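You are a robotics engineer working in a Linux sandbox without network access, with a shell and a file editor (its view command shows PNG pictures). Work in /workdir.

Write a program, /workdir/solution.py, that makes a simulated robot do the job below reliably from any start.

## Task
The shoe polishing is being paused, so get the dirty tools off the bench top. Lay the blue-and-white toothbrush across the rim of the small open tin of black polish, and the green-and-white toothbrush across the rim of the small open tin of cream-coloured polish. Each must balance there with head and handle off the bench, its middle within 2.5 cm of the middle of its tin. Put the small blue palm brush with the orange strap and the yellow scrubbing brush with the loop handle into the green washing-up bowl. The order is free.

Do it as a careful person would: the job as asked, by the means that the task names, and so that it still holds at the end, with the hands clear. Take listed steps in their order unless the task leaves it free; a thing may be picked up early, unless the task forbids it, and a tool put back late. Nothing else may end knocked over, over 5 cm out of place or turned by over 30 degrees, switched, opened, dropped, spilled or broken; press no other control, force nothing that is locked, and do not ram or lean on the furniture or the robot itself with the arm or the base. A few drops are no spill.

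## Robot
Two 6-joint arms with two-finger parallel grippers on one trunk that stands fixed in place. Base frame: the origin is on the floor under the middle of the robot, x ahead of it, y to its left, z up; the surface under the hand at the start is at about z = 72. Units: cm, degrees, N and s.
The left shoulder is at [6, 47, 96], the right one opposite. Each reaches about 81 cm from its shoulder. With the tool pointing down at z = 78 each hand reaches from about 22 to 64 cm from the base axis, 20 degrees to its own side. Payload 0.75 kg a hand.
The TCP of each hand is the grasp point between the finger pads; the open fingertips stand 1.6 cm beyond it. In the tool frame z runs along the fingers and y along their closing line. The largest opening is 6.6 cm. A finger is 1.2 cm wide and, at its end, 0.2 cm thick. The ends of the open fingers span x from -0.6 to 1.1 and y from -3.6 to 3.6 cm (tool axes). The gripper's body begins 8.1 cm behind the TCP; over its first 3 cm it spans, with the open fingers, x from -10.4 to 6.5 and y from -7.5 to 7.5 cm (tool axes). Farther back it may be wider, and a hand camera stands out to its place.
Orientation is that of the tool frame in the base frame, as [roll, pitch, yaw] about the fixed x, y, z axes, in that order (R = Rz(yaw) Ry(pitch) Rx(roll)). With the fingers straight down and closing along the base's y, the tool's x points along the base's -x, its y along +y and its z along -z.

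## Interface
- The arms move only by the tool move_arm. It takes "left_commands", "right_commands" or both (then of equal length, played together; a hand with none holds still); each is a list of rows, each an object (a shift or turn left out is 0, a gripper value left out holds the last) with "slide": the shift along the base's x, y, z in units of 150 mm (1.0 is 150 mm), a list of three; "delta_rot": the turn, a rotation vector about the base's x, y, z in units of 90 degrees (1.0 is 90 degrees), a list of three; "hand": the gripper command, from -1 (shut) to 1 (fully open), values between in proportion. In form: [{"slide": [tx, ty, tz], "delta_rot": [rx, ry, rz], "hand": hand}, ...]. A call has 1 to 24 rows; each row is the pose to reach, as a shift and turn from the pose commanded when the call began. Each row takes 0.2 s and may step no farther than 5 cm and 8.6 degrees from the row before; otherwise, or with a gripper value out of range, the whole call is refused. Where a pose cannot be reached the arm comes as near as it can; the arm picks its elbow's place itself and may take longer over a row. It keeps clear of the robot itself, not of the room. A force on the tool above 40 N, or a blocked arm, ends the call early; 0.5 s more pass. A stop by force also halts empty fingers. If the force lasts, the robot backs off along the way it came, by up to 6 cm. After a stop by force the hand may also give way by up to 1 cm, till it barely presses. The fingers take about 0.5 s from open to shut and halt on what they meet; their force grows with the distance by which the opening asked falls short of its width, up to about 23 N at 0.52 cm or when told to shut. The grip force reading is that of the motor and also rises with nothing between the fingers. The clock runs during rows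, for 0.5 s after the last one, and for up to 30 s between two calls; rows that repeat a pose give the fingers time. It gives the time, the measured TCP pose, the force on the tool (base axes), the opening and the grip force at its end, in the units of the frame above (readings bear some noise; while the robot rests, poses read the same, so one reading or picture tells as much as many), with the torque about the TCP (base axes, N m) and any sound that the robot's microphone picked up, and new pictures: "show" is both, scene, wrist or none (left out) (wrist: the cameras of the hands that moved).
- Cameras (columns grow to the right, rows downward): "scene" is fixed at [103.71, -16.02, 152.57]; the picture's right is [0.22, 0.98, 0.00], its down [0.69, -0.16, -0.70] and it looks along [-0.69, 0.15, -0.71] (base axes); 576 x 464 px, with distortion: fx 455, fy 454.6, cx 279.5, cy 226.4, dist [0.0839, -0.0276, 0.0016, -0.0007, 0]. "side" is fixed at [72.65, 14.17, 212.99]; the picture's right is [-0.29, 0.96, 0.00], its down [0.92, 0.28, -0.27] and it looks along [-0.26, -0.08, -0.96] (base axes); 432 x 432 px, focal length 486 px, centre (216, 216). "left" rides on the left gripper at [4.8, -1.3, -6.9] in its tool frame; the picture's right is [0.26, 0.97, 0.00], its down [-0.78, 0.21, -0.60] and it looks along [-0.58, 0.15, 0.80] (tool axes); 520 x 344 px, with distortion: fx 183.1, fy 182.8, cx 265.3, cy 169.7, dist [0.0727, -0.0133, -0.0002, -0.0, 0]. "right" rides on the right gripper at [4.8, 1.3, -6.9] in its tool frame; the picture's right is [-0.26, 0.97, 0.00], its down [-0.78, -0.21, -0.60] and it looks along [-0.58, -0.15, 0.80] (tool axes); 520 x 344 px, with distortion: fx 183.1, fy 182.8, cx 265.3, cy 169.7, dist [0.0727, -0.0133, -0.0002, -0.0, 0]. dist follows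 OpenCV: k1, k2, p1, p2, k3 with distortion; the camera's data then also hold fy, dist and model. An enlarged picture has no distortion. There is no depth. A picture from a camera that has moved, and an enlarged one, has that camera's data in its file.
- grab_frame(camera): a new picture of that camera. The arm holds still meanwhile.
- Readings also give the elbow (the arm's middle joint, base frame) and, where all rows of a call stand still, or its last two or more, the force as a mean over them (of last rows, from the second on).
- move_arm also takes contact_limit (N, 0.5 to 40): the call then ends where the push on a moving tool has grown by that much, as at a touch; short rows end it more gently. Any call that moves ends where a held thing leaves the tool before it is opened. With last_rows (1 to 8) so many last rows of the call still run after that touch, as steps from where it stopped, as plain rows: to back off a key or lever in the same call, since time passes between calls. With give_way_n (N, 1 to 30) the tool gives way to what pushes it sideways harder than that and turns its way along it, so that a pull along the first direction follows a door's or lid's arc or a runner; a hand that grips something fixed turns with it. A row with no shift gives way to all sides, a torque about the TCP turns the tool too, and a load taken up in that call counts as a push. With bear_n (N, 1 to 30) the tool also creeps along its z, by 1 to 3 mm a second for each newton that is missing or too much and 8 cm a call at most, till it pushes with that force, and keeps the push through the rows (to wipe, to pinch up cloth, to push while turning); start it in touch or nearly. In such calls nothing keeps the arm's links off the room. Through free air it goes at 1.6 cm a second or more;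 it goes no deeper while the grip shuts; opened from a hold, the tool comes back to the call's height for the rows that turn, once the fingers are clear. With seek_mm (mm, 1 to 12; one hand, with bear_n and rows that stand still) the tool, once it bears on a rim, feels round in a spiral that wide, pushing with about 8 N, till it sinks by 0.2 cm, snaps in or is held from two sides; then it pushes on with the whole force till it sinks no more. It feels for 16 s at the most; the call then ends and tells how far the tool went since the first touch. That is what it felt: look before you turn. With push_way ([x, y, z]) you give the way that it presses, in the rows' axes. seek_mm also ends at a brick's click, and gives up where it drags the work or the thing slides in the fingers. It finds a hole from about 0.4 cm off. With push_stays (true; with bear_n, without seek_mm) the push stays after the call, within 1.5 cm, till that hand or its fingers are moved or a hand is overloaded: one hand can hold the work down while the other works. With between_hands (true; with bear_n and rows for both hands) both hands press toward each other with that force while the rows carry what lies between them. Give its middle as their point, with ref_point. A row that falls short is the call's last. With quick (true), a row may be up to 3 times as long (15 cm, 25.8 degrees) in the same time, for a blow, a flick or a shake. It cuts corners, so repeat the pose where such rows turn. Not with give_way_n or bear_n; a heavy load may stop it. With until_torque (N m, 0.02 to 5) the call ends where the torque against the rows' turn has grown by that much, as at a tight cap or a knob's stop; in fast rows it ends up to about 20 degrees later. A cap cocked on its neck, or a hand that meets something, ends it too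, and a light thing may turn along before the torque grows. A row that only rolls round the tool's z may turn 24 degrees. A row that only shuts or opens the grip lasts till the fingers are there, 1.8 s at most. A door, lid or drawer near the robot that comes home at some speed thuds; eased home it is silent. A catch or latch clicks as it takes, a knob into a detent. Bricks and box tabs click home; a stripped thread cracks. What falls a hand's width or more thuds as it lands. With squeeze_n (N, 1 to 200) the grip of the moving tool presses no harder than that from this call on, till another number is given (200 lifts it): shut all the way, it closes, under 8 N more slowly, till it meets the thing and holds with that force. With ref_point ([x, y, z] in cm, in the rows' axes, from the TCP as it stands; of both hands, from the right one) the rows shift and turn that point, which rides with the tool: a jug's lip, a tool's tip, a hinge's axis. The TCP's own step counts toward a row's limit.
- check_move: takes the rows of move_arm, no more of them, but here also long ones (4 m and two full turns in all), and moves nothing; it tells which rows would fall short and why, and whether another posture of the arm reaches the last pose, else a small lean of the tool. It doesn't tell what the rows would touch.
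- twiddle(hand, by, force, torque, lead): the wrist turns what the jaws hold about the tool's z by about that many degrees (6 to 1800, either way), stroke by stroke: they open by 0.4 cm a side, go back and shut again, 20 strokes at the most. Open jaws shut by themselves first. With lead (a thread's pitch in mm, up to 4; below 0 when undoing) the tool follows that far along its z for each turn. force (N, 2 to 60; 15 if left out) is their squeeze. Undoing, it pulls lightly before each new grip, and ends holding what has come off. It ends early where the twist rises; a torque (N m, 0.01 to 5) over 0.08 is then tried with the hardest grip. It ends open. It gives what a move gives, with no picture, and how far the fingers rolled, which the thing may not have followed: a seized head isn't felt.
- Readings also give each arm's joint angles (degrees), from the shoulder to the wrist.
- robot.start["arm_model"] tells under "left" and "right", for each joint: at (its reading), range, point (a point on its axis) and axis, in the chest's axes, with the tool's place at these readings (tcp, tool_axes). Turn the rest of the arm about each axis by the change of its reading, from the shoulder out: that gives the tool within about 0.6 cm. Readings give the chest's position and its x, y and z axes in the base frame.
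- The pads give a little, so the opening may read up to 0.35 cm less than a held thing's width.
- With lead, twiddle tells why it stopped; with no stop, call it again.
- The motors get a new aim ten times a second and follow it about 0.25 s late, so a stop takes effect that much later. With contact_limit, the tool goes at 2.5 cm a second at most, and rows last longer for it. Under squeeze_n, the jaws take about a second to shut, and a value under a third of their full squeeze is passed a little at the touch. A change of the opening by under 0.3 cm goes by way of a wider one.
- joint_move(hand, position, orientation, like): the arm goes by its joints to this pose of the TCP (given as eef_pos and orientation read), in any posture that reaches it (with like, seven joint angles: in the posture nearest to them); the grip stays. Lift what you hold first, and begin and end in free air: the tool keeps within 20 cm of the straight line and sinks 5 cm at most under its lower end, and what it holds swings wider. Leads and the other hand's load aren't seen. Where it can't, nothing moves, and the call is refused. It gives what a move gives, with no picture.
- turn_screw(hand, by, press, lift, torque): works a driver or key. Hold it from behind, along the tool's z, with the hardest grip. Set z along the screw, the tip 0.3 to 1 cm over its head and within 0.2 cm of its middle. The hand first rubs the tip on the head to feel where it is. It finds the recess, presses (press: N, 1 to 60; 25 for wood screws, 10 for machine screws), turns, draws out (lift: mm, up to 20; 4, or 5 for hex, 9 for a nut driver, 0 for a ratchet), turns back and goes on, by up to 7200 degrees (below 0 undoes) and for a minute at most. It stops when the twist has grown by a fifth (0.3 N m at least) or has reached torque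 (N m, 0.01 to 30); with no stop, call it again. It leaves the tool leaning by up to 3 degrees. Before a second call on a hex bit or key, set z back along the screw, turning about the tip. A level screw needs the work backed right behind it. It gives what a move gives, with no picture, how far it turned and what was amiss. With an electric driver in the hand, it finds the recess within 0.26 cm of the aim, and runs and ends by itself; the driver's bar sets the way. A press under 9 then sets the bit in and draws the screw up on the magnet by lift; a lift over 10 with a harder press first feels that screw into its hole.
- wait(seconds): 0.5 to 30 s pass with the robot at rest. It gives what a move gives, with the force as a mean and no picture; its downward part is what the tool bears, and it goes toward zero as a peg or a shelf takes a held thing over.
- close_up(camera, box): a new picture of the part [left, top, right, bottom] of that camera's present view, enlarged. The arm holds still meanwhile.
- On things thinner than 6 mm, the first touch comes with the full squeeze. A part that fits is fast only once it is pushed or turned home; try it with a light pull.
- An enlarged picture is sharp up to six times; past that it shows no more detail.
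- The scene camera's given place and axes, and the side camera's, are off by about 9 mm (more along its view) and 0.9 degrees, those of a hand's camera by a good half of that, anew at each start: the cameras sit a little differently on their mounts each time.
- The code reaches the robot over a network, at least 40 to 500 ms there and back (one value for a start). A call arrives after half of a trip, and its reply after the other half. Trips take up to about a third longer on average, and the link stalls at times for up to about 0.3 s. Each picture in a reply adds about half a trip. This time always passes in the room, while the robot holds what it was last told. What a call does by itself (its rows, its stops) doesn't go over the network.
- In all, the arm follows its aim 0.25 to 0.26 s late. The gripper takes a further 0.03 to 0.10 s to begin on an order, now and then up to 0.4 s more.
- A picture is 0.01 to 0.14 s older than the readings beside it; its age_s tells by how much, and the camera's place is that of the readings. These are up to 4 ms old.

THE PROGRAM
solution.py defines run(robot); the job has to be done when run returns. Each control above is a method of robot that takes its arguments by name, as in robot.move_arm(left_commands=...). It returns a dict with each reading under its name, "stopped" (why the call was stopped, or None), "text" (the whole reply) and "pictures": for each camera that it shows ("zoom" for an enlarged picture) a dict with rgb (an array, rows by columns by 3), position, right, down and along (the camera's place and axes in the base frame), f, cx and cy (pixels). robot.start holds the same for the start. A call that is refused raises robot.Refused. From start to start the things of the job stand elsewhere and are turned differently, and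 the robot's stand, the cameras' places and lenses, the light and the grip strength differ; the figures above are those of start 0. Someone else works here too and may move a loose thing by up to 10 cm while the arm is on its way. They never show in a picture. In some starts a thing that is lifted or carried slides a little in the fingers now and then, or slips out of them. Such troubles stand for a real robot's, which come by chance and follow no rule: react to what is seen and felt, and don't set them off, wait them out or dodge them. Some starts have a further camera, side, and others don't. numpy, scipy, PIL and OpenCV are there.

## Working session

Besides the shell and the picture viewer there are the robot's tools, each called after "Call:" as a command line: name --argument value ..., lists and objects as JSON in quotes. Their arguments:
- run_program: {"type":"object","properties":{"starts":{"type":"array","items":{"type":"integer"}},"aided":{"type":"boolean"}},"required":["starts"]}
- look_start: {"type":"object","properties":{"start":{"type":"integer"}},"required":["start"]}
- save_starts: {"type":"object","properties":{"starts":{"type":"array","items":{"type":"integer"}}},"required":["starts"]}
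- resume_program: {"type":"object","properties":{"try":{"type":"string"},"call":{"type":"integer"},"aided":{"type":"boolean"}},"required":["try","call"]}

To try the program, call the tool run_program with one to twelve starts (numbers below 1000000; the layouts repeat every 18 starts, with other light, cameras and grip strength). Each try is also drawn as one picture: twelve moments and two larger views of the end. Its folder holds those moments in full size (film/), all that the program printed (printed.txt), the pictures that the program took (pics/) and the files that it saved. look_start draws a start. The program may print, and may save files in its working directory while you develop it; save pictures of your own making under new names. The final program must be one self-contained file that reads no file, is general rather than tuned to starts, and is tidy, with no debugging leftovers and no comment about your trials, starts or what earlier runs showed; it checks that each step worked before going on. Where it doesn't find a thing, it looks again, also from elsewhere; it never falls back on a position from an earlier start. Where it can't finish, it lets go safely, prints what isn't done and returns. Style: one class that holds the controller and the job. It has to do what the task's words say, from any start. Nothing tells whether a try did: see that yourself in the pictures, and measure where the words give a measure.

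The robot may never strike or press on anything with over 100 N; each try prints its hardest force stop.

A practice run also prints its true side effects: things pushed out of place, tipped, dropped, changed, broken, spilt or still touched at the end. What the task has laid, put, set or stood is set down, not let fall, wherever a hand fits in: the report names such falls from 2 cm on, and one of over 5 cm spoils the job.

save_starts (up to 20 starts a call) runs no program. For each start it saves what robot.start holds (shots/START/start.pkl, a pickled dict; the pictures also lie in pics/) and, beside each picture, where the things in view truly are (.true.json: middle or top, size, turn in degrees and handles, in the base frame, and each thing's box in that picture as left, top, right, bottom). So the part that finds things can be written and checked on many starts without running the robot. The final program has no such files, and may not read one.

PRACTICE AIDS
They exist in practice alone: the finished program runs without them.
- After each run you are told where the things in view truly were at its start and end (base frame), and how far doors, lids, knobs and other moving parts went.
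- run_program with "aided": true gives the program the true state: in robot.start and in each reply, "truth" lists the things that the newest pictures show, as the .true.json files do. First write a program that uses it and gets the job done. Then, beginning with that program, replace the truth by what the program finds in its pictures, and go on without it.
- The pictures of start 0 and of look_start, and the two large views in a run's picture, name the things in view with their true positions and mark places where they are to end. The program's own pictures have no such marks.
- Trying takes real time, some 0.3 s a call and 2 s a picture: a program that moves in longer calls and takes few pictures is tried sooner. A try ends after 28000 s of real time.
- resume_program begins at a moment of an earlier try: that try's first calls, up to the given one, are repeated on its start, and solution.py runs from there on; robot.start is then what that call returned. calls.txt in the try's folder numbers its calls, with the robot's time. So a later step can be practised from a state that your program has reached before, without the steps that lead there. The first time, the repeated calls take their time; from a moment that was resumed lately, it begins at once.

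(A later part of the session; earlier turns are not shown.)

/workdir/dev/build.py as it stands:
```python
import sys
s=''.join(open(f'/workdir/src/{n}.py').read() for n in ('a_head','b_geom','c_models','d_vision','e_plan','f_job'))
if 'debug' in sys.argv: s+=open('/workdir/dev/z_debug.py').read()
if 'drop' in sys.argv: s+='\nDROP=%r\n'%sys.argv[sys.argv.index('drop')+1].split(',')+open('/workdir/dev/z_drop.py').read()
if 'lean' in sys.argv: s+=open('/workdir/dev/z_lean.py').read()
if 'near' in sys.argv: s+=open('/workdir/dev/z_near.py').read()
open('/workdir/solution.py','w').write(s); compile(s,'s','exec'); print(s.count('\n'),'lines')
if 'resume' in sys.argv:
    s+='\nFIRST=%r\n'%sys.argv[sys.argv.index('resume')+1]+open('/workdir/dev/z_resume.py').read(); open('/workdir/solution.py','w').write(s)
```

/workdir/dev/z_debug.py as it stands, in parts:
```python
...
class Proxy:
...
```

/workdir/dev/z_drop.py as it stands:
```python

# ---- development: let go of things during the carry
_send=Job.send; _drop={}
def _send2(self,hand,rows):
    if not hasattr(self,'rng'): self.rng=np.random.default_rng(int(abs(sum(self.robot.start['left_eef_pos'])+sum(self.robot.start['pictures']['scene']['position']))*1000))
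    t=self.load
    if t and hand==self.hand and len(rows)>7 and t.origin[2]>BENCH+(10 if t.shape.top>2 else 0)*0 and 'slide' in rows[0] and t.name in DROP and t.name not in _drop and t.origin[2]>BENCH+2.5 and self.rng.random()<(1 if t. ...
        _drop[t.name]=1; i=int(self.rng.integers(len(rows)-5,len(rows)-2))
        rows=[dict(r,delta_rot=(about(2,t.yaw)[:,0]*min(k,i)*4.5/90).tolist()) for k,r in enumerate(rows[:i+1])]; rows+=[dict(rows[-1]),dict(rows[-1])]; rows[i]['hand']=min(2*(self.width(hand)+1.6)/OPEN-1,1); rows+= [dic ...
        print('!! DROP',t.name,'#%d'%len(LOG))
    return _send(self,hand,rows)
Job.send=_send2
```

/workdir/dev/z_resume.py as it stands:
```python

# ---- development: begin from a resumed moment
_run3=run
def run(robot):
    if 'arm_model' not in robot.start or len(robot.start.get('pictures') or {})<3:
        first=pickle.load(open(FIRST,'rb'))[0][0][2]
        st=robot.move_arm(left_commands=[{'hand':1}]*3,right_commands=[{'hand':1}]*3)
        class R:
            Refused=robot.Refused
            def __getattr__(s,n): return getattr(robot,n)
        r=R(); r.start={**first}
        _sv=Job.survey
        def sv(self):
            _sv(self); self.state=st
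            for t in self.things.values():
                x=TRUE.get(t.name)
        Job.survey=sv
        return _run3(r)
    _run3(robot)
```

Call:
run_program --starts '[2,11,14,3,13,30]' --aided true

```text
start 2: the program ran to its end; ended at 391 s after 264 calls; force stops 0; side effects: none; picture: runs/024_start2/film.png
truly, at the start (base frame, cm): toothbrush middle [48.2, 28.6, 72.8], turned -90.0 degrees; tin of black polish middle [58.8, 21.6, 73.0], turned 86.0 degrees; toothbrush middle [51.5, -40.2, 72.8], turned -90.0 degrees; tin of clear polish middle [65.9, -26.3, 73.0], turned 106.0 degrees; blue palm brush middle [31.4, 27.0, 73.4], turned -176.0 degrees; washing up bowl middle [37.5, -6.1, 79.5], turned -92.0 degrees; scrubbing brush middle [34.7, -47.8, 76.2], turned -91.0 degrees
truly, at the end (base frame, cm): toothbrush middle [58.4, 22.0, 74.8], turned -62.0 degrees; tin of black polish middle [58.6, 21.7, 73.0], turned 86.0 degrees; toothbrush middle [66.1, -26.2, 74.8], turned 10.0 degrees; tin of clear polish middle [65.8, -26.3, 73.0], turned 106.0 degrees; blue palm brush middle [41.3, -1.1, 73.8], turned 117.0 degrees; washing up bowl middle [37.5, -6.1, 79.5], turned -92.0 degrees; scrubbing brush middle [37.5, -9.8, 76.6], turned -48.0 degrees; shoe cleaner spray trigger middle [61.0, -53.1, 90.0], turned to -0.0 degrees (shut 0.0, open 20.0); shoe cleaner spray middle [62.0, -56.0, 83.2], turned -70.0 degrees
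truly, parts that move: shoe cleaner spray trigger turns from 0 (shut) to 20 (open) degrees: -0 at the start, -0 to -0 on the way, -0 at the end
!! NEAR scrubbing brush [ 32. -46.] 270.0
!! #64 place lost scrubbing brush
!! NEAR blue toothbrush [29. 26.] 270.0
!! #138 place lost blue toothbrush
!! NEAR green toothbrush [ 32. -48.] 270.0
!! #217 place lost green toothbrush
REVIEW []

start 11: the program ran to its end; ended at 380 s after 250 calls; force stops 0; side effects: none; picture: runs/024_start11/film.png
truly, at the start (base frame, cm): toothbrush middle [44.3, 29.3, 72.8], turned -90.0 degrees; tin of black polish middle [57.4, 34.7, 73.0], turned -51.0 degrees; toothbrush middle [43.4, -39.3, 72.8], turned -90.0 degrees; tin of clear polish middle [57.4, -35.0, 73.0], turned 178.0 degrees; blue palm brush middle [31.0, 31.7, 73.4], turned -50.0 degrees; washing up bowl middle [45.6, -4.1, 79.5], turned 96.0 degrees; scrubbing brush middle [31.4, -47.7, 76.2], turned -96.0 degrees
truly, at the end (base frame, cm): toothbrush middle [57.1, 34.2, 74.8], turned -80.0 degrees; tin of black polish middle [57.5, 34.7, 73.0], turned -51.0 degrees; toothbrush middle [57.4, -34.1, 74.8], turned 68.0 degrees; tin of clear polish middle [57.6, -34.9, 73.0], turned 179.0 degrees; blue palm brush middle [46.3, -1.0, 73.8], turned -68.0 degrees; washing up bowl middle [45.6, -4.1, 79.5], turned 96.0 degrees; scrubbing brush middle [45.6, -9.9, 76.6], turned -23.0 degrees; shoe cleaner spray trigger middle [61.0, -53.1, 90.0], turned to -0.0 degrees (shut 0.0, open 20.0); shoe cleaner spray middle [62.0, -56.0, 83.2], turned -70.0 degrees
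truly, parts that move: shoe cleaner spray trigger turns from 0 (shut) to 20 (open) degrees: -0 at the start, -0 to -0 on the way, -0 at the end
!! NEAR palm brush [32. 34.] 90.0
!! #32 place lost palm brush
!! #41 pick  the palm brush has moved
!! NEAR blue toothbrush [30.5 40. ] 270.0
!! #138 place lost blue toothbrush
!! NEAR green toothbrush [ 30.5 -36. ] 90.0
!! #207 place lost green toothbrush
REVIEW []

start 14: the program ran to its end; ended at 448 s after 302 calls; force stops 0; side effects: none; picture: runs/024_start14/film.png
truly, at the start (base frame, cm): toothbrush middle [46.7, 35.2, 72.8], turned -90.0 degrees; tin of black polish middle [54.5, 40.7, 73.0], turned 146.0 degrees; toothbrush middle [51.3, -30.9, 72.8], turned -90.0 degrees; tin of clear polish middle [65.8, -20.4, 73.0], turned -128.0 degrees; blue palm brush middle [34.4, 24.4, 73.4], turned 102.0 degrees; washing up bowl middle [39.7, -1.0, 79.5], turned -178.0 degrees; scrubbing brush middle [38.8, -31.9, 76.2], turned -50.0 degrees
truly, at the end (base frame, cm): toothbrush middle [54.4, 40.0, 74.8], turned -89.0 degrees; tin of black polish middle [54.7, 40.5, 73.0], turned 146.0 degrees; toothbrush middle [65.3, -21.3, 74.8], turned -130.0 degrees; tin of clear polish middle [65.8, -20.4, 73.0], turned -128.0 degrees; blue palm brush middle [43.8, -5.2, 73.8], turned -42.0 degrees; washing up bowl middle [39.7, -1.0, 79.5], turned -178.0 degrees; scrubbing brush middle [35.4, -2.7, 76.6], turned 45.0 degrees; shoe cleaner spray trigger middle [61.0, -48.1, 90.0], turned to -0.0 degrees (shut 0.0, open 20.0); shoe cleaner spray middle [62.0, -51.0, 83.2], turned -70.0 degrees
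truly, parts that move: shoe cleaner spray trigger turns from 0 (shut) to 20 (open) degrees: -0 at the start, -0 to -0 on the way, -0 at the end
!! NEAR palm brush [33.5 30. ] 60.0
!! #31 place lost palm brush
!! NEAR scrubbing brush [ 32. -50.] 270.0
!! #97 place lost scrubbing brush
!! #106 pick lost scrubbing brush
!! NEAR blue toothbrush [30.5 44. ] 270.0
!! #183 place lost blue toothbrush
!! NEAR green toothbrush [ 33.5 -36. ] 270.0
!! #257 place lost green toothbrush
REVIEW []

start 3: the program ran to its end; ended at 393 s after 266 calls; force stops 0; side effects: none; picture: runs/024_start3/film.png
truly, at the start (base frame, cm): toothbrush middle [41.9, 26.2, 72.8], turned -90.0 degrees; tin of black polish middle [52.9, 28.1, 73.0], turned 63.0 degrees; toothbrush middle [50.9, -38.1, 72.8], turned -90.0 degrees; tin of clear polish middle [68.1, -30.5, 73.0], turned -8.0 degrees; blue palm brush middle [33.0, 22.4, 73.4], turned 64.0 degrees; washing up bowl middle [45.0, -12.6, 79.5], turned 3.0 degrees; scrubbing brush middle [33.2, -44.3, 76.2], turned 100.0 degrees; shoe cleaner spray trigger middle [61.0, -53.1, 90.0], turned to -0.0 degrees (shut 0.0, open 20.0)
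truly, at the end (base frame, cm): toothbrush middle [52.7, 27.6, 74.8], turned -60.0 degrees; tin of black polish middle [53.0, 28.0, 73.0], turned 63.0 degrees; toothbrush middle [68.4, -30.1, 74.8], turned 28.0 degrees; tin of clear polish middle [68.2, -30.4, 73.0], turned -8.0 degrees; blue palm brush middle [52.7, -11.2, 73.8], turned 60.0 degrees; washing up bowl middle [45.0, -12.6, 79.5], turned 3.0 degrees; scrubbing brush middle [41.3, -13.4, 76.6], turned 137.0 degrees; shoe cleaner spray trigger middle [61.0, -53.1, 90.0], turned to -0.0 degrees (shut 0.0, open 20.0); shoe cleaner spray middle [62.0, -56.0, 83.2], turned -70.0 degrees
truly, parts that move: shoe cleaner spray trigger turns from 0 (shut) to 20 (open) degrees: -0 at the start, -0 to -0 on the way, -0 at the end
!! #33 place lost palm brush
!! NEAR blue toothbrush [29. 20.] 270.0
!! #150 place lost blue toothbrush
!! NEAR green toothbrush [ 30.5 -36. ] 90.0
!! #223 place lost green toothbrush
REVIEW []

start 13: the program ran to its end; ended at 471 s after 316 calls; force stops 0; side effects: none; picture: runs/024_start13/film.png
truly, at the start (base frame, cm): toothbrush middle [46.6, 43.5, 72.8], turned -90.0 degrees; tin of black polish middle [56.8, 36.9, 73.0], turned -128.0 degrees; toothbrush middle [45.7, -28.7, 72.8], turned -90.0 degrees; tin of clear polish middle [60.9, -22.1, 73.0], turned 171.0 degrees; blue palm brush middle [31.1, 29.6, 73.4], turned 81.0 degrees; washing up bowl middle [43.1, 3.2, 79.5], turned -15.0 degrees; scrubbing brush middle [33.6, -33.8, 76.2], turned 137.0 degrees; shoe cleaner spray trigger middle [61.0, -43.1, 90.0], turned to -0.0 degrees (shut 0.0, open 20.0)
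truly, at the end (base frame, cm): toothbrush middle [56.5, 37.8, 74.8], turned 111.0 degrees; tin of black polish middle [56.8, 36.9, 73.0], turned -128.0 degrees; toothbrush middle [61.4, -22.2, 74.8], turned 21.0 degrees; tin of clear polish middle [60.7, -22.2, 73.0], turned 171.0 degrees; blue palm brush middle [45.1, 0.4, 73.8], turned 107.0 degrees; washing up bowl middle [43.0, 3.0, 79.5], turned -15.0 degrees; scrubbing brush middle [37.3, 3.6, 76.6], turned 75.0 degrees; shoe cleaner spray trigger middle [61.0, -43.1, 90.0], turned to -0.0 degrees (shut 0.0, open 20.0); shoe cleaner spray middle [62.0, -46.0, 83.2], turned -70.0 degrees
truly, parts that move: shoe cleaner spray trigger turns from 0 (shut) to 20 (open) degrees: -0 at the start, -0 to -0 on the way, -0 at the end
!! NEAR palm brush [32. 36.] 90.0
!! #33 place lost palm brush
!! NEAR scrubbing brush [ 33.5 -40. ] 90.0
!! #103 place lost scrubbing brush
!! NEAR blue toothbrush [29. 38.] 90.0
!! #181 place lost blue toothbrush
!! NEAR green toothbrush [ 29. -38.] 270.0
!! #251 place lost green toothbrush
!! #270 pick  the fingers missed the green toothbrush
REVIEW []

start 30: the program ran to its end; ended at 455 s after 245 calls; force stops 0; side effects: none; picture: runs/024_start30/film.png
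truly, at the start (base frame, cm): toothbrush middle [40.7, 38.9, 72.8], turned -90.0 degrees; tin of black polish middle [49.0, 31.2, 73.0], turned -99.0 degrees; toothbrush middle [45.2, -25.1, 72.8], turned -90.0 degrees; tin of clear polish middle [58.4, -14.8, 73.0], turned -6.0 degrees; blue palm brush middle [30.3, 36.8, 73.4], turned 59.0 degrees; washing up bowl middle [36.7, 3.9, 79.5], turned 95.0 degrees; scrubbing brush middle [28.8, -38.2, 76.2], turned 179.0 degrees; bamboo lacing stick middle [57.0, 22.5, 72.2], turned 65.0 degrees
truly, at the end (base frame, cm): toothbrush middle [48.8, 30.3, 74.8], turned -69.0 degrees; tin of black polish middle [49.1, 31.2, 73.0], turned -99.0 degrees; toothbrush middle [58.1, -15.4, 74.8], turned -110.0 degrees; tin of clear polish middle [58.4, -14.8, 73.0], turned -6.0 degrees; blue palm brush middle [34.4, 8.0, 73.8], turned 34.0 degrees; washing up bowl middle [36.7, 3.9, 79.5], turned 95.0 degrees; scrubbing brush middle [36.7, -0.9, 76.6], turned -130.0 degrees; shoe cleaner spray trigger middle [50.9, -43.1, 90.0], turned to -0.0 degrees (shut 0.0, open 20.0); shoe cleaner spray middle [52.0, -46.0, 83.2], turned -70.0 degrees; sponge middle [55.0, -35.0, 73.6]
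truly, parts that move: shoe cleaner spray trigger turns from 0 (shut) to 20 (open) degrees: -0 at the start, -0 to -0 on the way, -0 at the end
!! NEAR scrubbing brush [ 26. -22.] 210.0
!! #69 place lost scrubbing brush
!! NEAR blue toothbrush [29. 32.] 270.0
!! #138 place lost blue toothbrush
!! NEAR green toothbrush [ 27.5 -26. ] 330.0
!! #201 place lost green toothbrush
REVIEW []
```

```bash
cd /workdir && for d in runs/*; do n=$(ls $d/pics 2>/dev/null | grep -c side); [ "$n" = 0 ] && echo -n "$d "; done; echo; for i in $(seq 0 37); do ls shots/$i/pics | grep -q side || echo -n "$i "; done; echo; ls dev; ls runs | cut -d_ -f1 | sort | uniq -c | tr '\n' ' '; grep -il "side" dev/z_*.py
```

```text
a.png
all.py
an.py
b.png
base.py
build.py
c.png
cam.py
col.py
crops.py
e1.py
ed.py
edge1.py
edge2.py
fin.py
fing.py
first16.pkl
first55.pkl
gr.py
gr2.py
hue.py
job0.pkl
job1.pkl
job10.pkl
job11.pkl
job12.pkl
job13.pkl
job14.pkl
job15.pkl
job16.pkl
job17.pkl
job2.pkl
job3.pkl
job4.pkl
job5.pkl
job6.pkl
job7.pkl
job8.pkl
job9.pkl
m_scene0.png
m_scene1.png
m_scene2.png
mc.pkl
mc.py
mc2.py
mont.py
mount.pkl
mv.py
o1.txt
o2.txt
off.py
pl.py
pl_after.txt
pl_before.txt
reg.pkl
reg.py
reg2.py
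rp.py
sheet.py
t1.py
t10.py
t11.py
t12.py
t13.py
t14.py
t15.py
t16.py
t17.py
t18.py
t19.py
t2.py
t20.py
t3.py
t4.py
t5.py
t6.py
t7.py
t8.py
t9.py
tmp.py
tmp2.py
tmp3.py
tmpv.py
vw.py
z_debug.py
z_drop.py
z_lean.py
z_near.py
z_resume.py
      1 002       1 003       2 004       1 005       4 006       8 007      10 008      12 009       6 010       6 011       5 012      12 013       2 014       1 015       8 016       8 017       1 018       1 019      12 020       1 021       8 022       6 024 
```

```bash
cd /workdir && cat > dev/z_noside.py <<'E'

# ---- development: as on a start without the side camera
_init=Proxy.__init__
def _init2(s,r):
    _init(s,r); s.start={**r.start,'pictures':{k:v for k,v in r.start['pictures'].items() if k!='side'}}
Proxy.__init__=_init2
E
sed -i "s|^if 'near' in sys.argv.*|&\nif 'noside' in sys.argv: s+=open('/workdir/dev/z_noside.py').read()|" dev/build.py && python3 dev/build.py debug noside && cp -r src src_bak6
```

```text
1536 lines
```

Call:
run_program --starts '[57,58,59,60,61,62,63,64,65,66,67,68]' --aided true

```text
start 57: the program ran to its end; ended at 295 s after 193 calls; force stops 0; side effects: none; picture: runs/025_start57/film.png
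truly, at the start (base frame, cm): toothbrush middle [41.9, 26.2, 72.8], turned -90.0 degrees; tin of black polish middle [52.9, 28.1, 73.0], turned 63.0 degrees; toothbrush middle [50.9, -38.1, 72.8], turned -90.0 degrees; tin of clear polish middle [68.1, -30.5, 73.0], turned -8.0 degrees; blue palm brush middle [33.0, 22.4, 73.4], turned 64.0 degrees; washing up bowl middle [45.0, -12.6, 79.5], turned 3.0 degrees; scrubbing brush middle [33.1, -44.3, 76.2], turned 100.0 degrees
truly, at the end (base frame, cm): toothbrush middle [52.4, 28.0, 74.8], turned -80.0 degrees; tin of black polish middle [52.8, 28.1, 73.0], turned 63.0 degrees; toothbrush middle [67.6, -31.0, 74.8], turned -149.0 degrees; tin of clear polish middle [68.1, -30.4, 73.0], turned -8.0 degrees; blue palm brush middle [53.0, -11.6, 73.8], turned 62.0 degrees; washing up bowl middle [45.0, -12.6, 79.5], turned 3.0 degrees; scrubbing brush middle [39.8, -13.6, 76.6], turned 138.0 degrees; shoe cleaner spray trigger middle [60.9, -53.1, 90.0], turned to -0.0 degrees (shut 0.0, open 20.0); shoe cleaner spray middle [62.0, -56.0, 83.2], turned -70.0 degrees
truly, parts that move: shoe cleaner spray trigger turns from 0 (shut) to 20 (open) degrees: -0 at the start, -0 to -0 on the way, -0 at the end
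!! #33 place lost palm brush
REVIEW []

start 58: the program ran to its end; ended at 242 s after 154 calls; force stops 0; side effects: none; picture: runs/025_start58/film.png
truly, at the start (base frame, cm): toothbrush middle [42.8, 43.7, 72.8], turned -90.0 degrees; tin of black polish middle [49.8, 36.8, 73.0], turned 68.0 degrees; toothbrush middle [41.5, -26.6, 72.8], turned -90.0 degrees; tin of clear polish middle [52.8, -22.2, 73.0], turned -174.0 degrees; blue palm brush middle [35.1, 29.3, 73.4], turned 136.0 degrees; washing up bowl middle [41.6, 0.8, 79.5], turned -179.0 degrees; scrubbing brush middle [28.2, -22.7, 76.2], turned 133.0 degrees
truly, at the end (base frame, cm): toothbrush middle [49.4, 36.2, 74.8], turned -99.0 degrees; tin of black polish middle [49.8, 36.8, 73.0], turned 68.0 degrees; toothbrush middle [52.3, -22.9, 74.8], turned -100.0 degrees; tin of clear polish middle [52.8, -22.3, 73.0], turned -173.0 degrees; blue palm brush middle [43.1, 3.4, 73.8], turned 122.0 degrees; washing up bowl middle [41.6, 0.8, 79.5], turned -179.0 degrees; scrubbing brush middle [35.4, 0.3, 76.6], turned 122.0 degrees; shoe cleaner spray trigger middle [55.9, -43.1, 90.0], turned to -0.0 degrees (shut 0.0, open 20.0); shoe cleaner spray middle [57.0, -46.0, 83.2], turned -70.0 degrees; sponge middle [60.0, -35.0, 73.6]
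truly, parts that move: shoe cleaner spray trigger turns from 0 (shut) to 20 (open) degrees: -0 at the start, -0 to -0 on the way, -0 at the end
!! #48 pick lost scrubbing brush
REVIEW []

start 59: the program ran to its end; ended at 284 s after 156 calls; force stops 0; side effects: none; picture: runs/025_start59/film.png
truly, at the start (base frame, cm): toothbrush middle [38.7, 36.4, 72.8], turned -90.0 degrees; tin of black polish middle [53.9, 32.6, 73.0], turned 97.0 degrees; toothbrush middle [47.1, -29.5, 72.8], turned -90.0 degrees; tin of clear polish middle [57.9, -24.6, 73.0], turned -96.0 degrees; blue palm brush middle [31.9, 40.2, 73.4], turned -43.0 degrees; washing up bowl middle [41.9, -0.6, 79.5], turned 84.0 degrees; scrubbing brush middle [31.6, -38.5, 76.2], turned 44.0 degrees; bamboo lacing stick middle [62.0, 17.5, 72.2], turned 65.0 degrees
truly, at the end (base frame, cm): toothbrush middle [53.5, 31.9, 74.8], turned -92.0 degrees; tin of black polish middle [54.0, 32.6, 73.0], turned 97.0 degrees; toothbrush middle [57.8, -25.0, 74.8], turned -111.0 degrees; tin of clear polish middle [57.7, -24.7, 73.0], turned -95.0 degrees; blue palm brush middle [40.7, 3.2, 73.8], turned -155.0 degrees; washing up bowl middle [41.9, -0.6, 79.5], turned 84.0 degrees; scrubbing brush middle [40.9, -5.4, 76.6], turned 40.0 degrees; shoe cleaner spray trigger middle [55.9, -48.1, 90.0], turned to -0.0 degrees (shut 0.0, open 20.0); shoe cleaner spray middle [57.0, -51.0, 83.2], turned -70.0 degrees; sponge middle [60.0, -40.0, 73.6]
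truly, parts that move: shoe cleaner spray trigger turns from 0 (shut) to 20 (open) degrees: -0 at the start, -0 to -0 on the way, -0 at the end
REVIEW []

start 60: the program ran to its end; ended at 274 s after 156 calls; force stops 0; side effects: none; picture: runs/025_start60/film.png
truly, at the start (base frame, cm): toothbrush middle [40.0, 34.9, 72.8], turned -90.0 degrees; tin of black polish middle [49.7, 24.9, 73.0], turned -149.0 degrees; toothbrush middle [40.7, -40.8, 72.8], turned -90.0 degrees; tin of clear polish middle [65.1, -23.4, 73.0], turned -32.0 degrees; blue palm brush middle [33.7, 32.4, 73.4], turned -55.0 degrees; washing up bowl middle [40.0, 0.0, 79.5], turned -90.0 degrees; scrubbing brush middle [29.2, -28.4, 76.2], turned -151.0 degrees
truly, at the end (base frame, cm): toothbrush middle [49.3, 24.2, 74.8], turned -90.0 degrees; tin of black polish middle [49.7, 24.9, 73.0], turned -149.0 degrees; toothbrush middle [65.3, -23.7, 74.8], turned 0.0 degrees; tin of clear polish middle [64.8, -23.6, 73.0], turned -33.0 degrees; blue palm brush middle [38.9, 6.4, 73.8], turned -58.0 degrees; washing up bowl middle [40.0, 0.0, 79.5], turned -90.0 degrees; scrubbing brush middle [39.7, -5.1, 76.6], turned -150.0 degrees; shoe cleaner spray trigger middle [56.0, -48.1, 90.0], turned to -0.0 degrees (shut 0.0, open 20.0); shoe cleaner spray middle [57.0, -51.0, 83.2], turned -70.0 degrees; sponge middle [60.0, -40.0, 73.6]
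truly, parts that move: shoe cleaner spray trigger turns from 0 (shut) to 20 (open) degrees: -0 at the start, -0 to -0 on the way, -0 at the end
REVIEW []

start 61: the program ran to its end; ended at 277 s after 166 calls; force stops 0; side effects: none; picture: runs/025_start61/film.png
truly, at the start (base frame, cm): toothbrush middle [41.0, 34.7, 72.8], turned -90.0 degrees; tin of black polish middle [49.0, 32.5, 73.0], turned 2.0 degrees; toothbrush middle [46.8, -28.7, 72.8], turned -90.0 degrees; tin of clear polish middle [60.7, -22.6, 73.0], turned 101.0 degrees; blue palm brush middle [27.3, 35.0, 73.4], turned 147.0 degrees; washing up bowl middle [38.0, 2.0, 79.5], turned 15.0 degrees; scrubbing brush middle [30.4, -43.1, 76.2], turned -22.0 degrees; shoe cleaner spray trigger middle [55.9, -48.1, 90.0], turned to -0.0 degrees (shut 0.0, open 20.0)
truly, at the end (base frame, cm): toothbrush middle [49.0, 32.4, 74.8], turned -90.0 degrees; tin of black polish middle [49.0, 32.5, 73.0], turned 2.0 degrees; toothbrush middle [60.8, -23.0, 74.8], turned -130.0 degrees; tin of clear polish middle [60.4, -22.7, 73.0], turned 100.0 degrees; blue palm brush middle [44.9, 3.6, 73.8], turned 14.0 degrees; washing up bowl middle [38.0, 2.0, 79.5], turned 15.0 degrees; scrubbing brush middle [32.9, 1.2, 76.6], turned 61.0 degrees; shoe cleaner spray trigger middle [55.9, -48.1, 90.0], turned to -0.0 degrees (shut 0.0, open 20.0); shoe cleaner spray middle [57.0, -51.0, 83.2], turned -70.0 degrees; sponge middle [60.0, -40.0, 73.6]
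truly, parts that move: shoe cleaner spray trigger turns from 0 (shut) to 20 (open) degrees: -0 at the start, -0 to -0 on the way, -0 at the end
!! #119 send slipped green toothbrush
REVIEW []

start 62: the program ran to its end; ended at 243 s after 146 calls; force stops 0; side effects: none; picture: runs/025_start62/film.png
truly, at the start (base frame, cm): toothbrush middle [36.9, 43.8, 72.8], turned -90.0 degrees; tin of black polish middle [52.6, 36.2, 73.0], turned -59.0 degrees; toothbrush middle [40.7, -37.1, 72.8], turned -90.0 degrees; tin of clear polish middle [49.0, -20.8, 73.0], turned -65.0 degrees; blue palm brush middle [27.9, 35.2, 73.4], turned 151.0 degrees; washing up bowl middle [36.8, 5.5, 79.5], turned -179.0 degrees; scrubbing brush middle [31.6, -36.4, 76.2], turned -91.0 degrees
truly, at the end (base frame, cm): toothbrush middle [51.9, 35.6, 74.8], turned -100.0 degrees; tin of black polish middle [52.6, 36.2, 73.0], turned -59.0 degrees; toothbrush middle [48.2, -21.5, 74.8], turned -120.0 degrees; tin of clear polish middle [49.0, -20.8, 73.0], turned -65.0 degrees; blue palm brush middle [44.3, 5.5, 73.8], turned 3.0 degrees; washing up bowl middle [36.8, 5.5, 79.5], turned -179.0 degrees; scrubbing brush middle [33.6, 5.2, 76.6], turned 61.0 degrees; shoe cleaner spray trigger middle [56.0, -43.1, 90.0], turned to -0.0 degrees (shut 0.0, open 20.0); shoe cleaner spray middle [57.0, -46.0, 83.2], turned -70.0 degrees; sponge middle [60.0, -35.0, 73.6]
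truly, parts that move: shoe cleaner spray trigger turns from 0 (shut) to 20 (open) degrees: -0 at the start, -0 to -0 on the way, -0 at the end
REVIEW []

start 63: the program ran to its end; ended at 227 s after 150 calls; force stops 0; side effects: none; picture: runs/025_start63/film.png
truly, at the start (base frame, cm): toothbrush middle [45.1, 39.1, 72.8], turned -90.0 degrees; tin of black polish middle [52.0, 32.4, 73.0], turned 114.0 degrees; toothbrush middle [45.2, -28.7, 72.8], turned -90.0 degrees; tin of clear polish middle [62.4, -22.4, 73.0], turned 163.0 degrees; blue palm brush middle [36.8, 33.3, 73.4], turned 20.0 degrees; washing up bowl middle [38.2, 3.2, 79.5], turned -168.0 degrees; scrubbing brush middle [32.2, -23.1, 76.2], turned 168.0 degrees; bamboo lacing stick middle [62.0, 17.5, 72.2], turned 65.0 degrees
truly, at the end (base frame, cm): toothbrush middle [51.0, 31.8, 74.8], turned -99.0 degrees; tin of black polish middle [52.0, 32.4, 73.0], turned 114.0 degrees; toothbrush middle [62.4, -22.3, 74.8], turned -133.0 degrees; tin of clear polish middle [62.3, -22.4, 73.0], turned 164.0 degrees; blue palm brush middle [44.8, 1.2, 73.8], turned -16.0 degrees; washing up bowl middle [38.2, 3.2, 79.5], turned -168.0 degrees; scrubbing brush middle [33.9, 1.9, 76.6], turned -125.0 degrees; shoe cleaner spray trigger middle [55.9, -48.1, 90.0], turned to -0.0 degrees (shut 0.0, open 20.0); shoe cleaner spray middle [57.0, -51.0, 83.2], turned -70.0 degrees; sponge middle [60.0, -40.0, 73.6]
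truly, parts that move: shoe cleaner spray trigger turns from 0 (shut) to 20 (open) degrees: -0 at the start, -0 to -0 on the way, -0 at the end
REVIEW []

start 64: the program ran to its end; ended at 242 s after 161 calls; force stops 0; side effects: none; picture: runs/025_start64/film.png
truly, at the start (base frame, cm): toothbrush middle [38.8, 35.0, 72.8], turned -90.0 degrees; tin of black polish middle [52.1, 21.1, 73.0], turned -49.0 degrees; toothbrush middle [50.7, -40.7, 72.8], turned -90.0 degrees; tin of clear polish middle [61.6, -22.5, 73.0], turned 26.0 degrees; blue palm brush middle [29.0, 31.4, 73.4], turned 171.0 degrees; washing up bowl middle [38.4, -0.1, 79.5], turned 178.0 degrees; scrubbing brush middle [44.0, -34.7, 76.2], turned -99.0 degrees; bamboo lacing stick middle [62.0, 12.5, 72.2], turned 65.0 degrees
truly, at the end (base frame, cm): toothbrush middle [51.6, 20.7, 74.8], turned -69.0 degrees; tin of black polish middle [52.0, 21.1, 73.0], turned -48.0 degrees; toothbrush middle [61.7, -23.1, 74.8], turned -8.0 degrees; tin of clear polish middle [61.3, -22.6, 73.0], turned 27.0 degrees; blue palm brush middle [32.1, 0.1, 73.8], turned -152.0 degrees; washing up bowl middle [38.4, -0.1, 79.5], turned 178.0 degrees; scrubbing brush middle [41.3, -0.5, 76.6], turned 58.0 degrees; shoe cleaner spray trigger middle [55.9, -53.1, 90.0], turned to -0.0 degrees (shut 0.0, open 20.0); shoe cleaner spray middle [57.0, -56.0, 83.2], turned -70.0 degrees; sponge middle [60.0, -45.0, 73.6]
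truly, parts that move: shoe cleaner spray trigger turns from 0 (shut) to 20 (open) degrees: -0 at the start, -0 to -0 on the way, -0 at the end
!! #85 pick  the blue toothbrush has moved
REVIEW []

start 65: the program ran to its end; ended at 240 s after 150 calls; force stops 0; side effects: none; picture: runs/025_start65/film.png
truly, at the start (base frame, cm): toothbrush middle [44.3, 29.3, 72.8], turned -90.0 degrees; tin of black polish middle [57.4, 34.7, 73.0], turned -51.0 degrees; toothbrush middle [43.4, -39.3, 72.8], turned -90.0 degrees; tin of clear polish middle [57.4, -35.0, 73.0], turned 178.0 degrees; blue palm brush middle [31.0, 31.7, 73.4], turned -50.0 degrees; washing up bowl middle [45.6, -4.1, 79.5], turned 96.0 degrees; scrubbing brush middle [31.4, -47.7, 76.2], turned -96.0 degrees
truly, at the end (base frame, cm): toothbrush middle [57.4, 34.2, 74.8], turned -40.0 degrees; tin of black polish middle [57.3, 34.6, 73.0], turned -51.0 degrees; toothbrush middle [56.3, -35.7, 74.8], turned -120.0 degrees; tin of clear polish middle [57.3, -35.0, 73.0], turned 179.0 degrees; blue palm brush middle [47.7, -1.4, 73.8], turned 114.0 degrees; washing up bowl middle [45.6, -4.1, 79.5], turned 96.0 degrees; scrubbing brush middle [45.5, -10.1, 76.6], turned -22.0 degrees; shoe cleaner spray trigger middle [61.0, -53.1, 90.0], turned to -0.0 degrees (shut 0.0, open 20.0); shoe cleaner spray middle [62.0, -56.0, 83.2], turned -70.0 degrees
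truly, parts that move: shoe cleaner spray trigger turns from 0 (shut) to 20 (open) degrees: -0 at the start, -0 to -0 on the way, -0 at the end
REVIEW []

start 66: the program ran to its end; ended at 297 s after 162 calls; force stops 0; side effects: none; picture: runs/025_start66/film.png
truly, at the start (base frame, cm): toothbrush middle [40.7, 38.9, 72.8], turned -90.0 degrees; tin of black polish middle [49.0, 31.2, 73.0], turned -99.0 degrees; toothbrush middle [45.2, -25.1, 72.8], turned -90.0 degrees; tin of clear polish middle [58.4, -14.8, 73.0], turned -6.0 degrees; blue palm brush middle [30.3, 36.8, 73.4], turned 59.0 degrees; washing up bowl middle [36.7, 3.9, 79.5], turned 95.0 degrees; scrubbing brush middle [28.8, -38.2, 76.2], turned 179.0 degrees; shoe cleaner spray trigger middle [50.9, -43.1, 90.0], turned to -0.0 degrees (shut 0.0, open 20.0); sponge middle [55.0, -35.0, 73.6]
truly, at the end (base frame, cm): toothbrush middle [47.9, 30.8, 74.8], turned -99.0 degrees; tin of black polish middle [48.9, 31.2, 73.0], turned -99.0 degrees; toothbrush middle [58.1, -15.7, 74.8], turned -111.0 degrees; tin of clear polish middle [58.1, -14.9, 73.0], turned -6.0 degrees; blue palm brush middle [35.0, 11.0, 73.8], turned 93.0 degrees; washing up bowl middle [36.4, 3.4, 79.5], turned 94.0 degrees; scrubbing brush middle [36.1, -2.4, 76.6], turned -130.0 degrees; shoe cleaner spray trigger middle [50.9, -43.1, 90.0], turned to -0.0 degrees (shut 0.0, open 20.0); shoe cleaner spray middle [52.0, -46.0, 83.2], turned -70.0 degrees; sponge middle [55.0, -35.0, 73.6]
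truly, parts that move: shoe cleaner spray trigger turns from 0 (shut) to 20 (open) degrees: -0 at the start, -0 to -0 on the way, -0 at the end
!! #45 pick  the scrubbing brush has moved
REVIEW []

start 67: the program ran to its end; ended at 237 s after 155 calls; force stops 0; side effects: none; picture: runs/025_start67/film.png
truly, at the start (base frame, cm): toothbrush middle [46.6, 43.5, 72.8], turned -90.0 degrees; tin of black polish middle [56.8, 36.9, 73.0], turned -128.0 degrees; toothbrush middle [45.7, -28.7, 72.8], turned -90.0 degrees; tin of clear polish middle [60.9, -22.1, 73.0], turned 171.0 degrees; blue palm brush middle [31.1, 29.6, 73.4], turned 81.0 degrees; washing up bowl middle [43.1, 3.2, 79.5], turned -15.0 degrees; scrubbing brush middle [33.6, -33.8, 76.2], turned 137.0 degrees
truly, at the end (base frame, cm): toothbrush middle [56.3, 36.3, 74.8], turned -100.0 degrees; tin of black polish middle [57.0, 36.9, 73.0], turned -128.0 degrees; toothbrush middle [60.2, -22.7, 74.8], turned -130.0 degrees; tin of clear polish middle [60.6, -22.2, 73.0], turned 172.0 degrees; blue palm brush middle [44.9, 0.4, 73.8], turned 107.0 degrees; washing up bowl middle [43.1, 3.2, 79.5], turned -15.0 degrees; scrubbing brush middle [37.4, 4.0, 76.6], turned 76.0 degrees; shoe cleaner spray trigger middle [60.9, -43.1, 90.0], turned to -0.0 degrees (shut 0.0, open 20.0); shoe cleaner spray middle [62.0, -46.0, 83.2], turned -70.0 degrees
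truly, parts that move: shoe cleaner spray trigger turns from 0 (shut) to 20 (open) degrees: -0 at the start, -0 to -0 on the way, -0 at the end
REVIEW []

start 68: the program ran to its end; ended at 234 s after 156 calls; force stops 0; side effects: none; picture: runs/025_start68/film.png
truly, at the start (base frame, cm): toothbrush middle [46.7, 35.2, 72.8], turned -90.0 degrees; tin of black polish middle [54.5, 40.7, 73.0], turned 146.0 degrees; toothbrush middle [51.3, -30.9, 72.8], turned -90.0 degrees; tin of clear polish middle [65.8, -20.4, 73.0], turned -128.0 degrees; blue palm brush middle [34.4, 24.4, 73.4], turned 102.0 degrees; washing up bowl middle [39.7, -1.0, 79.5], turned -178.0 degrees; scrubbing brush middle [38.8, -31.9, 76.2], turned -50.0 degrees
truly, at the end (base frame, cm): toothbrush middle [54.2, 40.0, 74.8], turned -89.0 degrees; tin of black polish middle [54.6, 40.7, 73.0], turned 145.0 degrees; toothbrush middle [66.5, -21.4, 74.8], turned 20.0 degrees; tin of clear polish middle [65.8, -20.4, 73.0], turned -128.0 degrees; blue palm brush middle [43.3, -5.0, 73.8], turned 138.0 degrees; washing up bowl middle [39.6, -1.2, 79.5], turned -177.0 degrees; scrubbing brush middle [35.1, -2.6, 76.6], turned 61.0 degrees; shoe cleaner spray trigger middle [61.0, -48.1, 90.0], turned to -0.0 degrees (shut 0.0, open 20.0); shoe cleaner spray middle [62.0, -51.0, 83.2], turned -70.0 degrees
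truly, parts that move: shoe cleaner spray trigger turns from 0 (shut) to 20 (open) degrees: -0 at the start, -0 to -0 on the way, -0 at the end
REVIEW []
```

```bash
cd /workdir && sed -n 1,95p runs/025_start66/dbg.txt | grep -v "NOT SEEN" | cut -c1-165
```

```text
  #0 seen scene bowl [36.24  3.42 72.  ] 96 q0.71 v1.00 c1.00  err [-0.46 -0.48] 1 tilt 0 z [72.0, 87.0] [0. 0. 0. 0. 0. 0.]
  #0 seen scene scrubbing brush [ 29.16 -38.4   72.  ] 179 q0.89 v1.00 c1.00  err [ 0.36 -0.2 ] 0 tilt 0 z [72.0, 80.4] [0. 0. 0. 0. 0. 0.]
  #0 seen scene palm brush [30.18 36.85 72.  ] 65 q0.90 v1.00 c1.00  err [-0.12  0.05] 6 tilt 0 z [72.0, 74.9] [0. 0. 0. 0. 0. 0.]
  #0 seen scene blue toothbrush [40.61 39.15 72.  ] 271 q0.89 v1.00 c1.00  err [-0.09  0.25] 1 tilt 0 z [72.0, 73.7] [0. 0. 0. 0. 0. 0.]
  #0 seen scene green toothbrush [ 45.6  -25.25  72.  ] 271 q0.75 v1.00 c0.90  err [ 0.4  -0.15] 1 tilt 0 z [72.0, 73.7] [0. 0. 0. 0. 0. 0.]
  #0 seen scene black tin [49.11 31.21 72.  ] 0 q0.72 v1.00 c0.93  err [0.11 0.01] 0 tilt 0 z [72.0, 74.0] [0. 0. 0. 0. 0. 0.]
  #0 seen scene cream tin [ 58.85 -14.69  72.  ] 0 q0.92 v1.00 c1.00  err [0.45 0.11] 0 tilt 0 z [72.0, 74.0] [0. 0. 0. 0. 0. 0.]
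      #1 t10.8 l n14 d[ 7.13 31.86 -5.21] ->[33.09, 45.12, 106.34] F[8.7, -1.4, 7.3] w6.62 
      #3 t15.7 r n14 d[ -0.28 -32.95   0.35] ->[33.09, -44.96, 106.13] F[9.9, 2.1, 1.3] w6.61 
  #4 seen right spray bottle [ 52.36 -46.9   72.  ] 113 q0.65 v1.00 c0.87  err [ 0.36 -0.9 ] 3 tilt 0 z [72.0, 94.5] [-1.21  0.74 -0.36 -0.01 -0.01  0.03]
PLAN palm brush left bowl cost 0.9 take 0.4 [-0.36  0.    1.96] [ 0.28 -0.   -0.96] [36.11 11.39 72.5 ] 95
      #5 t19.4 l n2 d[0 0 0] ->[32.98, 45.12, 106.21] F[6.3, -2.3, 3.2] w6.62 
      #6 t24.6 l n21 d[ -3.8  -10.64 -19.62] ->[29.11, 34.48, 87.15] F[1.9, 0.6, 6.4] w6.62 
  #7 seen left palm brush [30.39 36.81 72.  ] 60 q0.92 v1.00 c0.97  err [0.07 0.09] 2 tilt 0 z [72.0, 74.9] [-0.44 -0.97  1.17 -0.    0.02  0.01]
      #8 t27.8 l n6 d[ 1.11  2.06 -9.21] ->[30.39, 36.47, 78.05] F[2.8, -4.3, 7.2] w6.62 
  #9 seen left palm brush [30.49 36.92 72.  ] 61 q0.91 v1.00 c0.94  err [0.17 0.12] 2 tilt 0 z [72.0, 74.9] [-0.18 -1.19  1.28 -0.02  0.01  0.02]
      #10 t30.6 l n5 d[-0.08  0.1  -3.01] ->[30.27, 36.62, 74.95] F[4.0, -3.8, 5.8] w6.62 
      #11 t32.1 l n3 d[ 0.04 -0.05 -0.35] ->[30.22, 36.57, 74.53] F[2.9, -4.0, 4.9] w6.62 
      #12 t33.6 l n3 d[ 0.09  0.   -0.35] ->[30.05, 36.71, 74.19] F[-2.8, 0.6, 7.7] w6.62 
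      #13 t35.1 l n3 d[ 0.26 -0.14 -0.25] ->[30.12, 36.83, 73.91] F[-7.5, 5.0, 8.6] w6.62 
      #14 t36.6 l n3 d[0.   0.   0.36] ->[30.07, 36.82, 73.9] F[-5.2, 4.1, -1.6] w6.62 
  #14 touch None
      #15 t38.6 l n2 d[0 0 0] ->[30.04, 36.85, 73.91] F[-1.9, 3.2, -0.8] w4.68 
      #16 t40.5 l n5 d[0. 0. 4.] ->[29.96, 36.82, 77.43] F[3.9, -2.7, -12.7] w4.68 
  picked, width 4.68
  spot cost 0.8 [36.14 11.37 72.5 ] 95
      #17 t45.1 l n12 d[ 0.  0. 18.] ->[30.22, 36.77, 95.19] F[2.0, 0.4, -11.3] w4.68 
      #18 t48.6 l n13 d[  5.58 -25.7    0.24] ->[36.01, 11.01, 95.93] F[-13.8, 22.0, -5.7] w4.68 
      #19 t50.3 l n4 d[-0.21  0.06 -3.52] ->[35.8, 10.78, 92.93] F[2.9, -3.8, 6.3] w4.68 
  #20 load scene at [36.15 11.07 91.02] w 4.68 err [0.65 0.17] 2 tilt 1 z [90.9, 94.0]
  #20 seen scene bowl [36.36  3.62 72.  ] 96 q0.69 v0.86 c1.00  err [ 0.03 -0.06] 0 tilt 0 z [72.0, 87.0] [-0.13 -0.07 -0.18 -0.15 -0.01 -0.19]
  spot cost 0.7 [36.02 11.3  72.5 ] 95
      #21 t54.9 l n5 d[-0.12  0.23 -3.5 ] ->[35.68, 11.15, 89.35] F[2.0, -2.6, 5.3] w4.68 
      #22 t56.8 l n5 d[-0.   -0.14 -3.5 ] ->[35.78, 11.01, 85.8] F[2.6, -4.5, 4.8] w4.68 
      #23 t58.7 l n5 d[-0.1 -0.  -3.5] ->[35.76, 10.97, 82.22] F[3.0, -4.4, 5.8] w4.68 
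      #24 t60.6 l n5 d[-0.08  0.04 -3.5 ] ->[35.57, 11.1, 78.76] F[2.5, -4.6, 5.1] w4.68 
      #25 t62.5 l n5 d[ 0.11 -0.09 -3.24] ->[35.44, 11.42, 75.27] F[-7.8, 12.6, 4.8] w4.68 
      #26 t64.0 l n3 d[ 0.24 -0.41 -0.35] ->[35.69, 11.01, 74.85] F[-8.8, 14.4, 5.7] w4.68 
      #27 t65.5 l n3 d[-0.01 -0.   -0.35] ->[35.84, 10.74, 74.6] F[-2.0, 3.8, 4.5] w4.68 
      #28 t67.1 l n3 d[-0.16  0.27 -0.35] ->[35.76, 10.89, 74.37] F[-5.6, 8.4, 4.4] w4.68 
      #29 t68.6 l n3 d[-0.08  0.12 -0.35] ->[35.74, 10.91, 74.36] F[-5.3, 8.1, 7.9] w4.68 
      #30 t70.1 l n3 d[ 0.    0.   -0.34] ->[35.75, 10.91, 74.34] F[-10.7, 15.5, 13.3] w4.68 
      #31 t71.6 l n3 d[0.   0.   0.48] ->[35.73, 10.94, 74.35] F[-6.1, 9.5, 6.7] w4.68 
      #32 t73.0 l n3 d[0.   0.   0.69] ->[35.59, 11.16, 74.42] F[-1.7, 3.8, 0.8] w4.68 
      #33 t74.6 l n3 d[0.   0.   0.34] ->[35.51, 11.23, 74.41] F[1.5, -0.7, -0.5] w4.68 
      #34 t76.1 l n3 d[0.   0.   0.26] ->[35.45, 11.32, 74.41] F[4.1, -6.3, -3.8] w4.68 
  #34 touch -0.07553496778345448
      #35 t78.2 l n2 d[0 0 0] ->[35.45, 11.31, 74.4] F[3.9, -4.4, -0.1] w6.57 
      #36 t80.1 l n5 d[0. 0. 5.] ->[35.1, 11.85, 78.2] F[-1.3, 3.1, -9.5] w6.57 
      #37 t81.6 l n3 d[ 0.35 -0.54  1.2 ] ->[35.46, 11.23, 79.42] F[2.3, -4.0, -7.5] w6.57 
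  #38 seen left palm brush [35.45 11.7  72.5 ] 94 q0.95 v1.00 c1.00  err [0.25 0.2 ] -0 tilt 0 z [72.4, 75.3] [-0.27 -1.12  1.25 -0.01  0.01  0.01]
== #38 palm brush done t 81.6 cpu 15
PLAN scrubbing brush right bowl cost 1.8 take 0.3 [-0.85  0.    7.15] [-0.14  0.   -0.99] [37.16 -0.64 72.5 ] 230
      #39 t85.3 l n9 d[ 0.  0. 12.] ->[35.87, 10.71, 91.24] F[-0.9, 2.0, -9.5] w6.57 
      #40 t89.8 l n18 d[-2.86 34.28 14.75] ->[33.44, 44.55, 107.62] F[0.4, -1.0, -9.6] w6.57 
      #41 t91.1 r n2 d[0 0 0] ->[32.85, -45.01, 106.42] F[0.7, 0.2, -0.1] w6.61 
      #42 t93.7 r n8 d[ -4.21   6.82 -14.39] ->[28.86, -38.36, 92.55] F[1.6, -0.1, 7.0] w6.61 
  #43 seen right scrubbing brush [ 28.85 -38.03  72.  ] 178 q0.92 v0.73 c1.00  err [0.1 0.1] -0 tilt 0 z [72.0, 80.4] [-1.22  0.79 -0.32 -0.   -0.05  0.03]
      #44 t96.6 r n6 d[ 0.88  0.28 -9.43] ->[29.56, -37.96, 83.02] F[0.8, 0.7, 7.8] w6.61 
  #45 seen right scrubbing brush [ 30.33 -32.81  72.  ] 362 q0.78 v0.52 c1.00  err [1.13 0.09] -176 tilt 0 z [72.0, 80.4] [-1.19  0.78 -0.32 -0.   -0.05  0.03]
!! #45 pick  the scrubbing brush has moved
      #46 t99.4 r n5 d[-0. -0.  4.] ->[29.09, -38.19, 86.16] F[0.7, 2.0, -11.1] w6.61 
      #47 t100.9 r n3 d[0.47 0.23 0.86] ->[29.55, -38.06, 86.93] F[0.1, 0.3, -10.7] w6.61 
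PLAN scrubbing brush right bowl cost 0.6 take 0.1 [-0.15  0.    7.15] [ 0.14  0.   -0.99] [37.12 -0.58 72.5 ] 410
      #48 t102.4 r n2 d[0 0 0] ->[29.6, -38.04, 86.97] F[2.2, 0.3, -9.8] w6.61 
      #49 t104.4 r n5 d[-0.69  5.21  5.06] ->[29.13, -32.79, 92.07] F[1.1, -1.0, -9.9] w6.61 
  #50 seen right scrubbing brush [ 30.81 -32.75  72.  ] 359 q0.73 v0.79 c1.00  err [1.28 0.14] -177 tilt 0 z [72.0, 80.4] [-0.88  1.18 -0.47  0.01 -0.04  0.03]
      #51 t107.5 r n6 d[ 1.16  0.03 -8.96] ->[30.47, -32.48, 84.15] F[0.5, 1.8, 7.7] w6.61 
  #52 seen right scrubbing brush [ 30.76 -32.73  72.  ] 356 q0.73 v0.72 c0.99  err [1.36 0.14] -179 tilt 0 z [72.0, 80.4] [-0.94  1.27 -0.49 -0.01 -0.03  0.03]
      #53 t110.0 r n3 d[-0.07 -0.25  0.  ] ->[30.18, -32.91, 83.87] F[-8.8, -4.4, 0.2] w6.61 
      #54 t111.5 r n3 d[0.22 0.18 0.  ] ->[30.39, -32.8, 83.83] F[-8.0, -7.2, 0.5] w6.61 
      #55 t113.4 r n5 d[ 0.01  0.07 -3.5 ] ->[30.69, -32.54, 80.54] F[3.0, 0.2, 7.5] w6.61 
      #56 t114.9 r n3 d[-0.29 -0.2  -0.35] ->[30.51, -32.61, 80.18] F[1.2, 0.8, 7.4] w6.61 
      #57 t116.4 r n3 d[-0.11 -0.13 -0.35] ->[30.32, -32.81, 79.85] F[1.1, 2.2, 7.2] w6.61 
      #58 t117.9 r n3 d[ 0.08  0.07 -0.35] ->[30.36, -32.78, 79.37] F[1.2, 0.9, 7.4] w6.61 
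      #59 t119.4 r n3 d[ 0.04  0.04 -0.25] ->[30.33, -32.81, 79.13] F[0.1, 0.6, 7.8] w6.61 
  #59 touch None
      #60 t121.1 r n2 d[0 0 0] ->[30.4, -32.82, 79.07] F[-3.6, -1.2, 7.7] w2.24 
      #61 t123.0 r n5 d[-0. -0.  4.] ->[29.69, -33.28, 82.06] F[-2.4, 0.2, -12.9] w2.20 
      #62 t124.5 r n3 d[0.71 0.46 1.01] ->[30.35, -32.74, 83.08] F[0.7, -1.2, -11.4] w2.20 
  picked, width 2.2
  spot cost 0.4 [37.07 -0.56 72.5 ] 410
      #63 t127.8 r n11 d[-0. -0. 16.] ->[30.91, -32.39, 99.01] F[2.2, 0.7, -10.7] w2.19 
      #64 t131.8 r n15 d[ 6.11 31.68  0.07] ->[37.34, -0.83, 99.21] F[-12.9, -18.7, -7.6] w2.19 
      #65 t133.3 r n3 d[-0.31  0.12 -1.63] ->[36.97, -0.55, 97.41] F[7.2, 8.1, 5.2] w2.19 
  #66 load scene at [36.99 -0.38 90.33] w 2.19 err [0.49 1.42] -179 tilt 2 z [89.9, 98.9]
  #66 seen scene bowl [36.19  3.82 72.  ] 95 q0.67 v0.86 c1.00  err [-0.12  0.  ] 0 tilt 0 z [72.0, 87.0] [-0.18 -0.07 -0.31 -0.25 -0.06 -0.25]
  spot cost 0.3 [36.98 -0.58 72.5 ] 410
      #67 t136.5 r n5 d[-0.03 -0.18 -3.5 ] ->[36.83, -0.83, 93.4] F[8.4, 12.0, 3.1] w2.19 
      #68 t138.4 r n5 d[ 0.11  0.1  -3.5 ] ->[36.93, -0.67, 91.07] F[2.0, 2.8, 5.1] w2.19 
      #69 t140.3 r n5 d[ 0.01 -0.06 -3.5 ] ->[36.87, -0.81, 87.5] F[1.5, 3.4, 3.7] w2.19 
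      #70 t142.2 r n5 d[ 0.07  0.08 -3.5 ] ->[37.02, -0.7, 84.1] F[2.2, 1.8, 4.7] w2.19 
      #71 t144.1 r n5 d[-0.08 -0.03 -3.42] ->[36.93, -0.77, 80.66] F[-0.3, 0.3, 4.1] w2.19 
      #72 t145.6 r n3 d[ 0.01  0.04 -0.35] ->[36.97, -0.69, 80.25] F[0.5, 0.5, 4.9] w2.19 
      #73 t147.1 r n3 d[-0.03 -0.04 -0.35] ->[36.93, -0.69, 79.86] F[5.2, 6.4, 4.1] w2.19 
```

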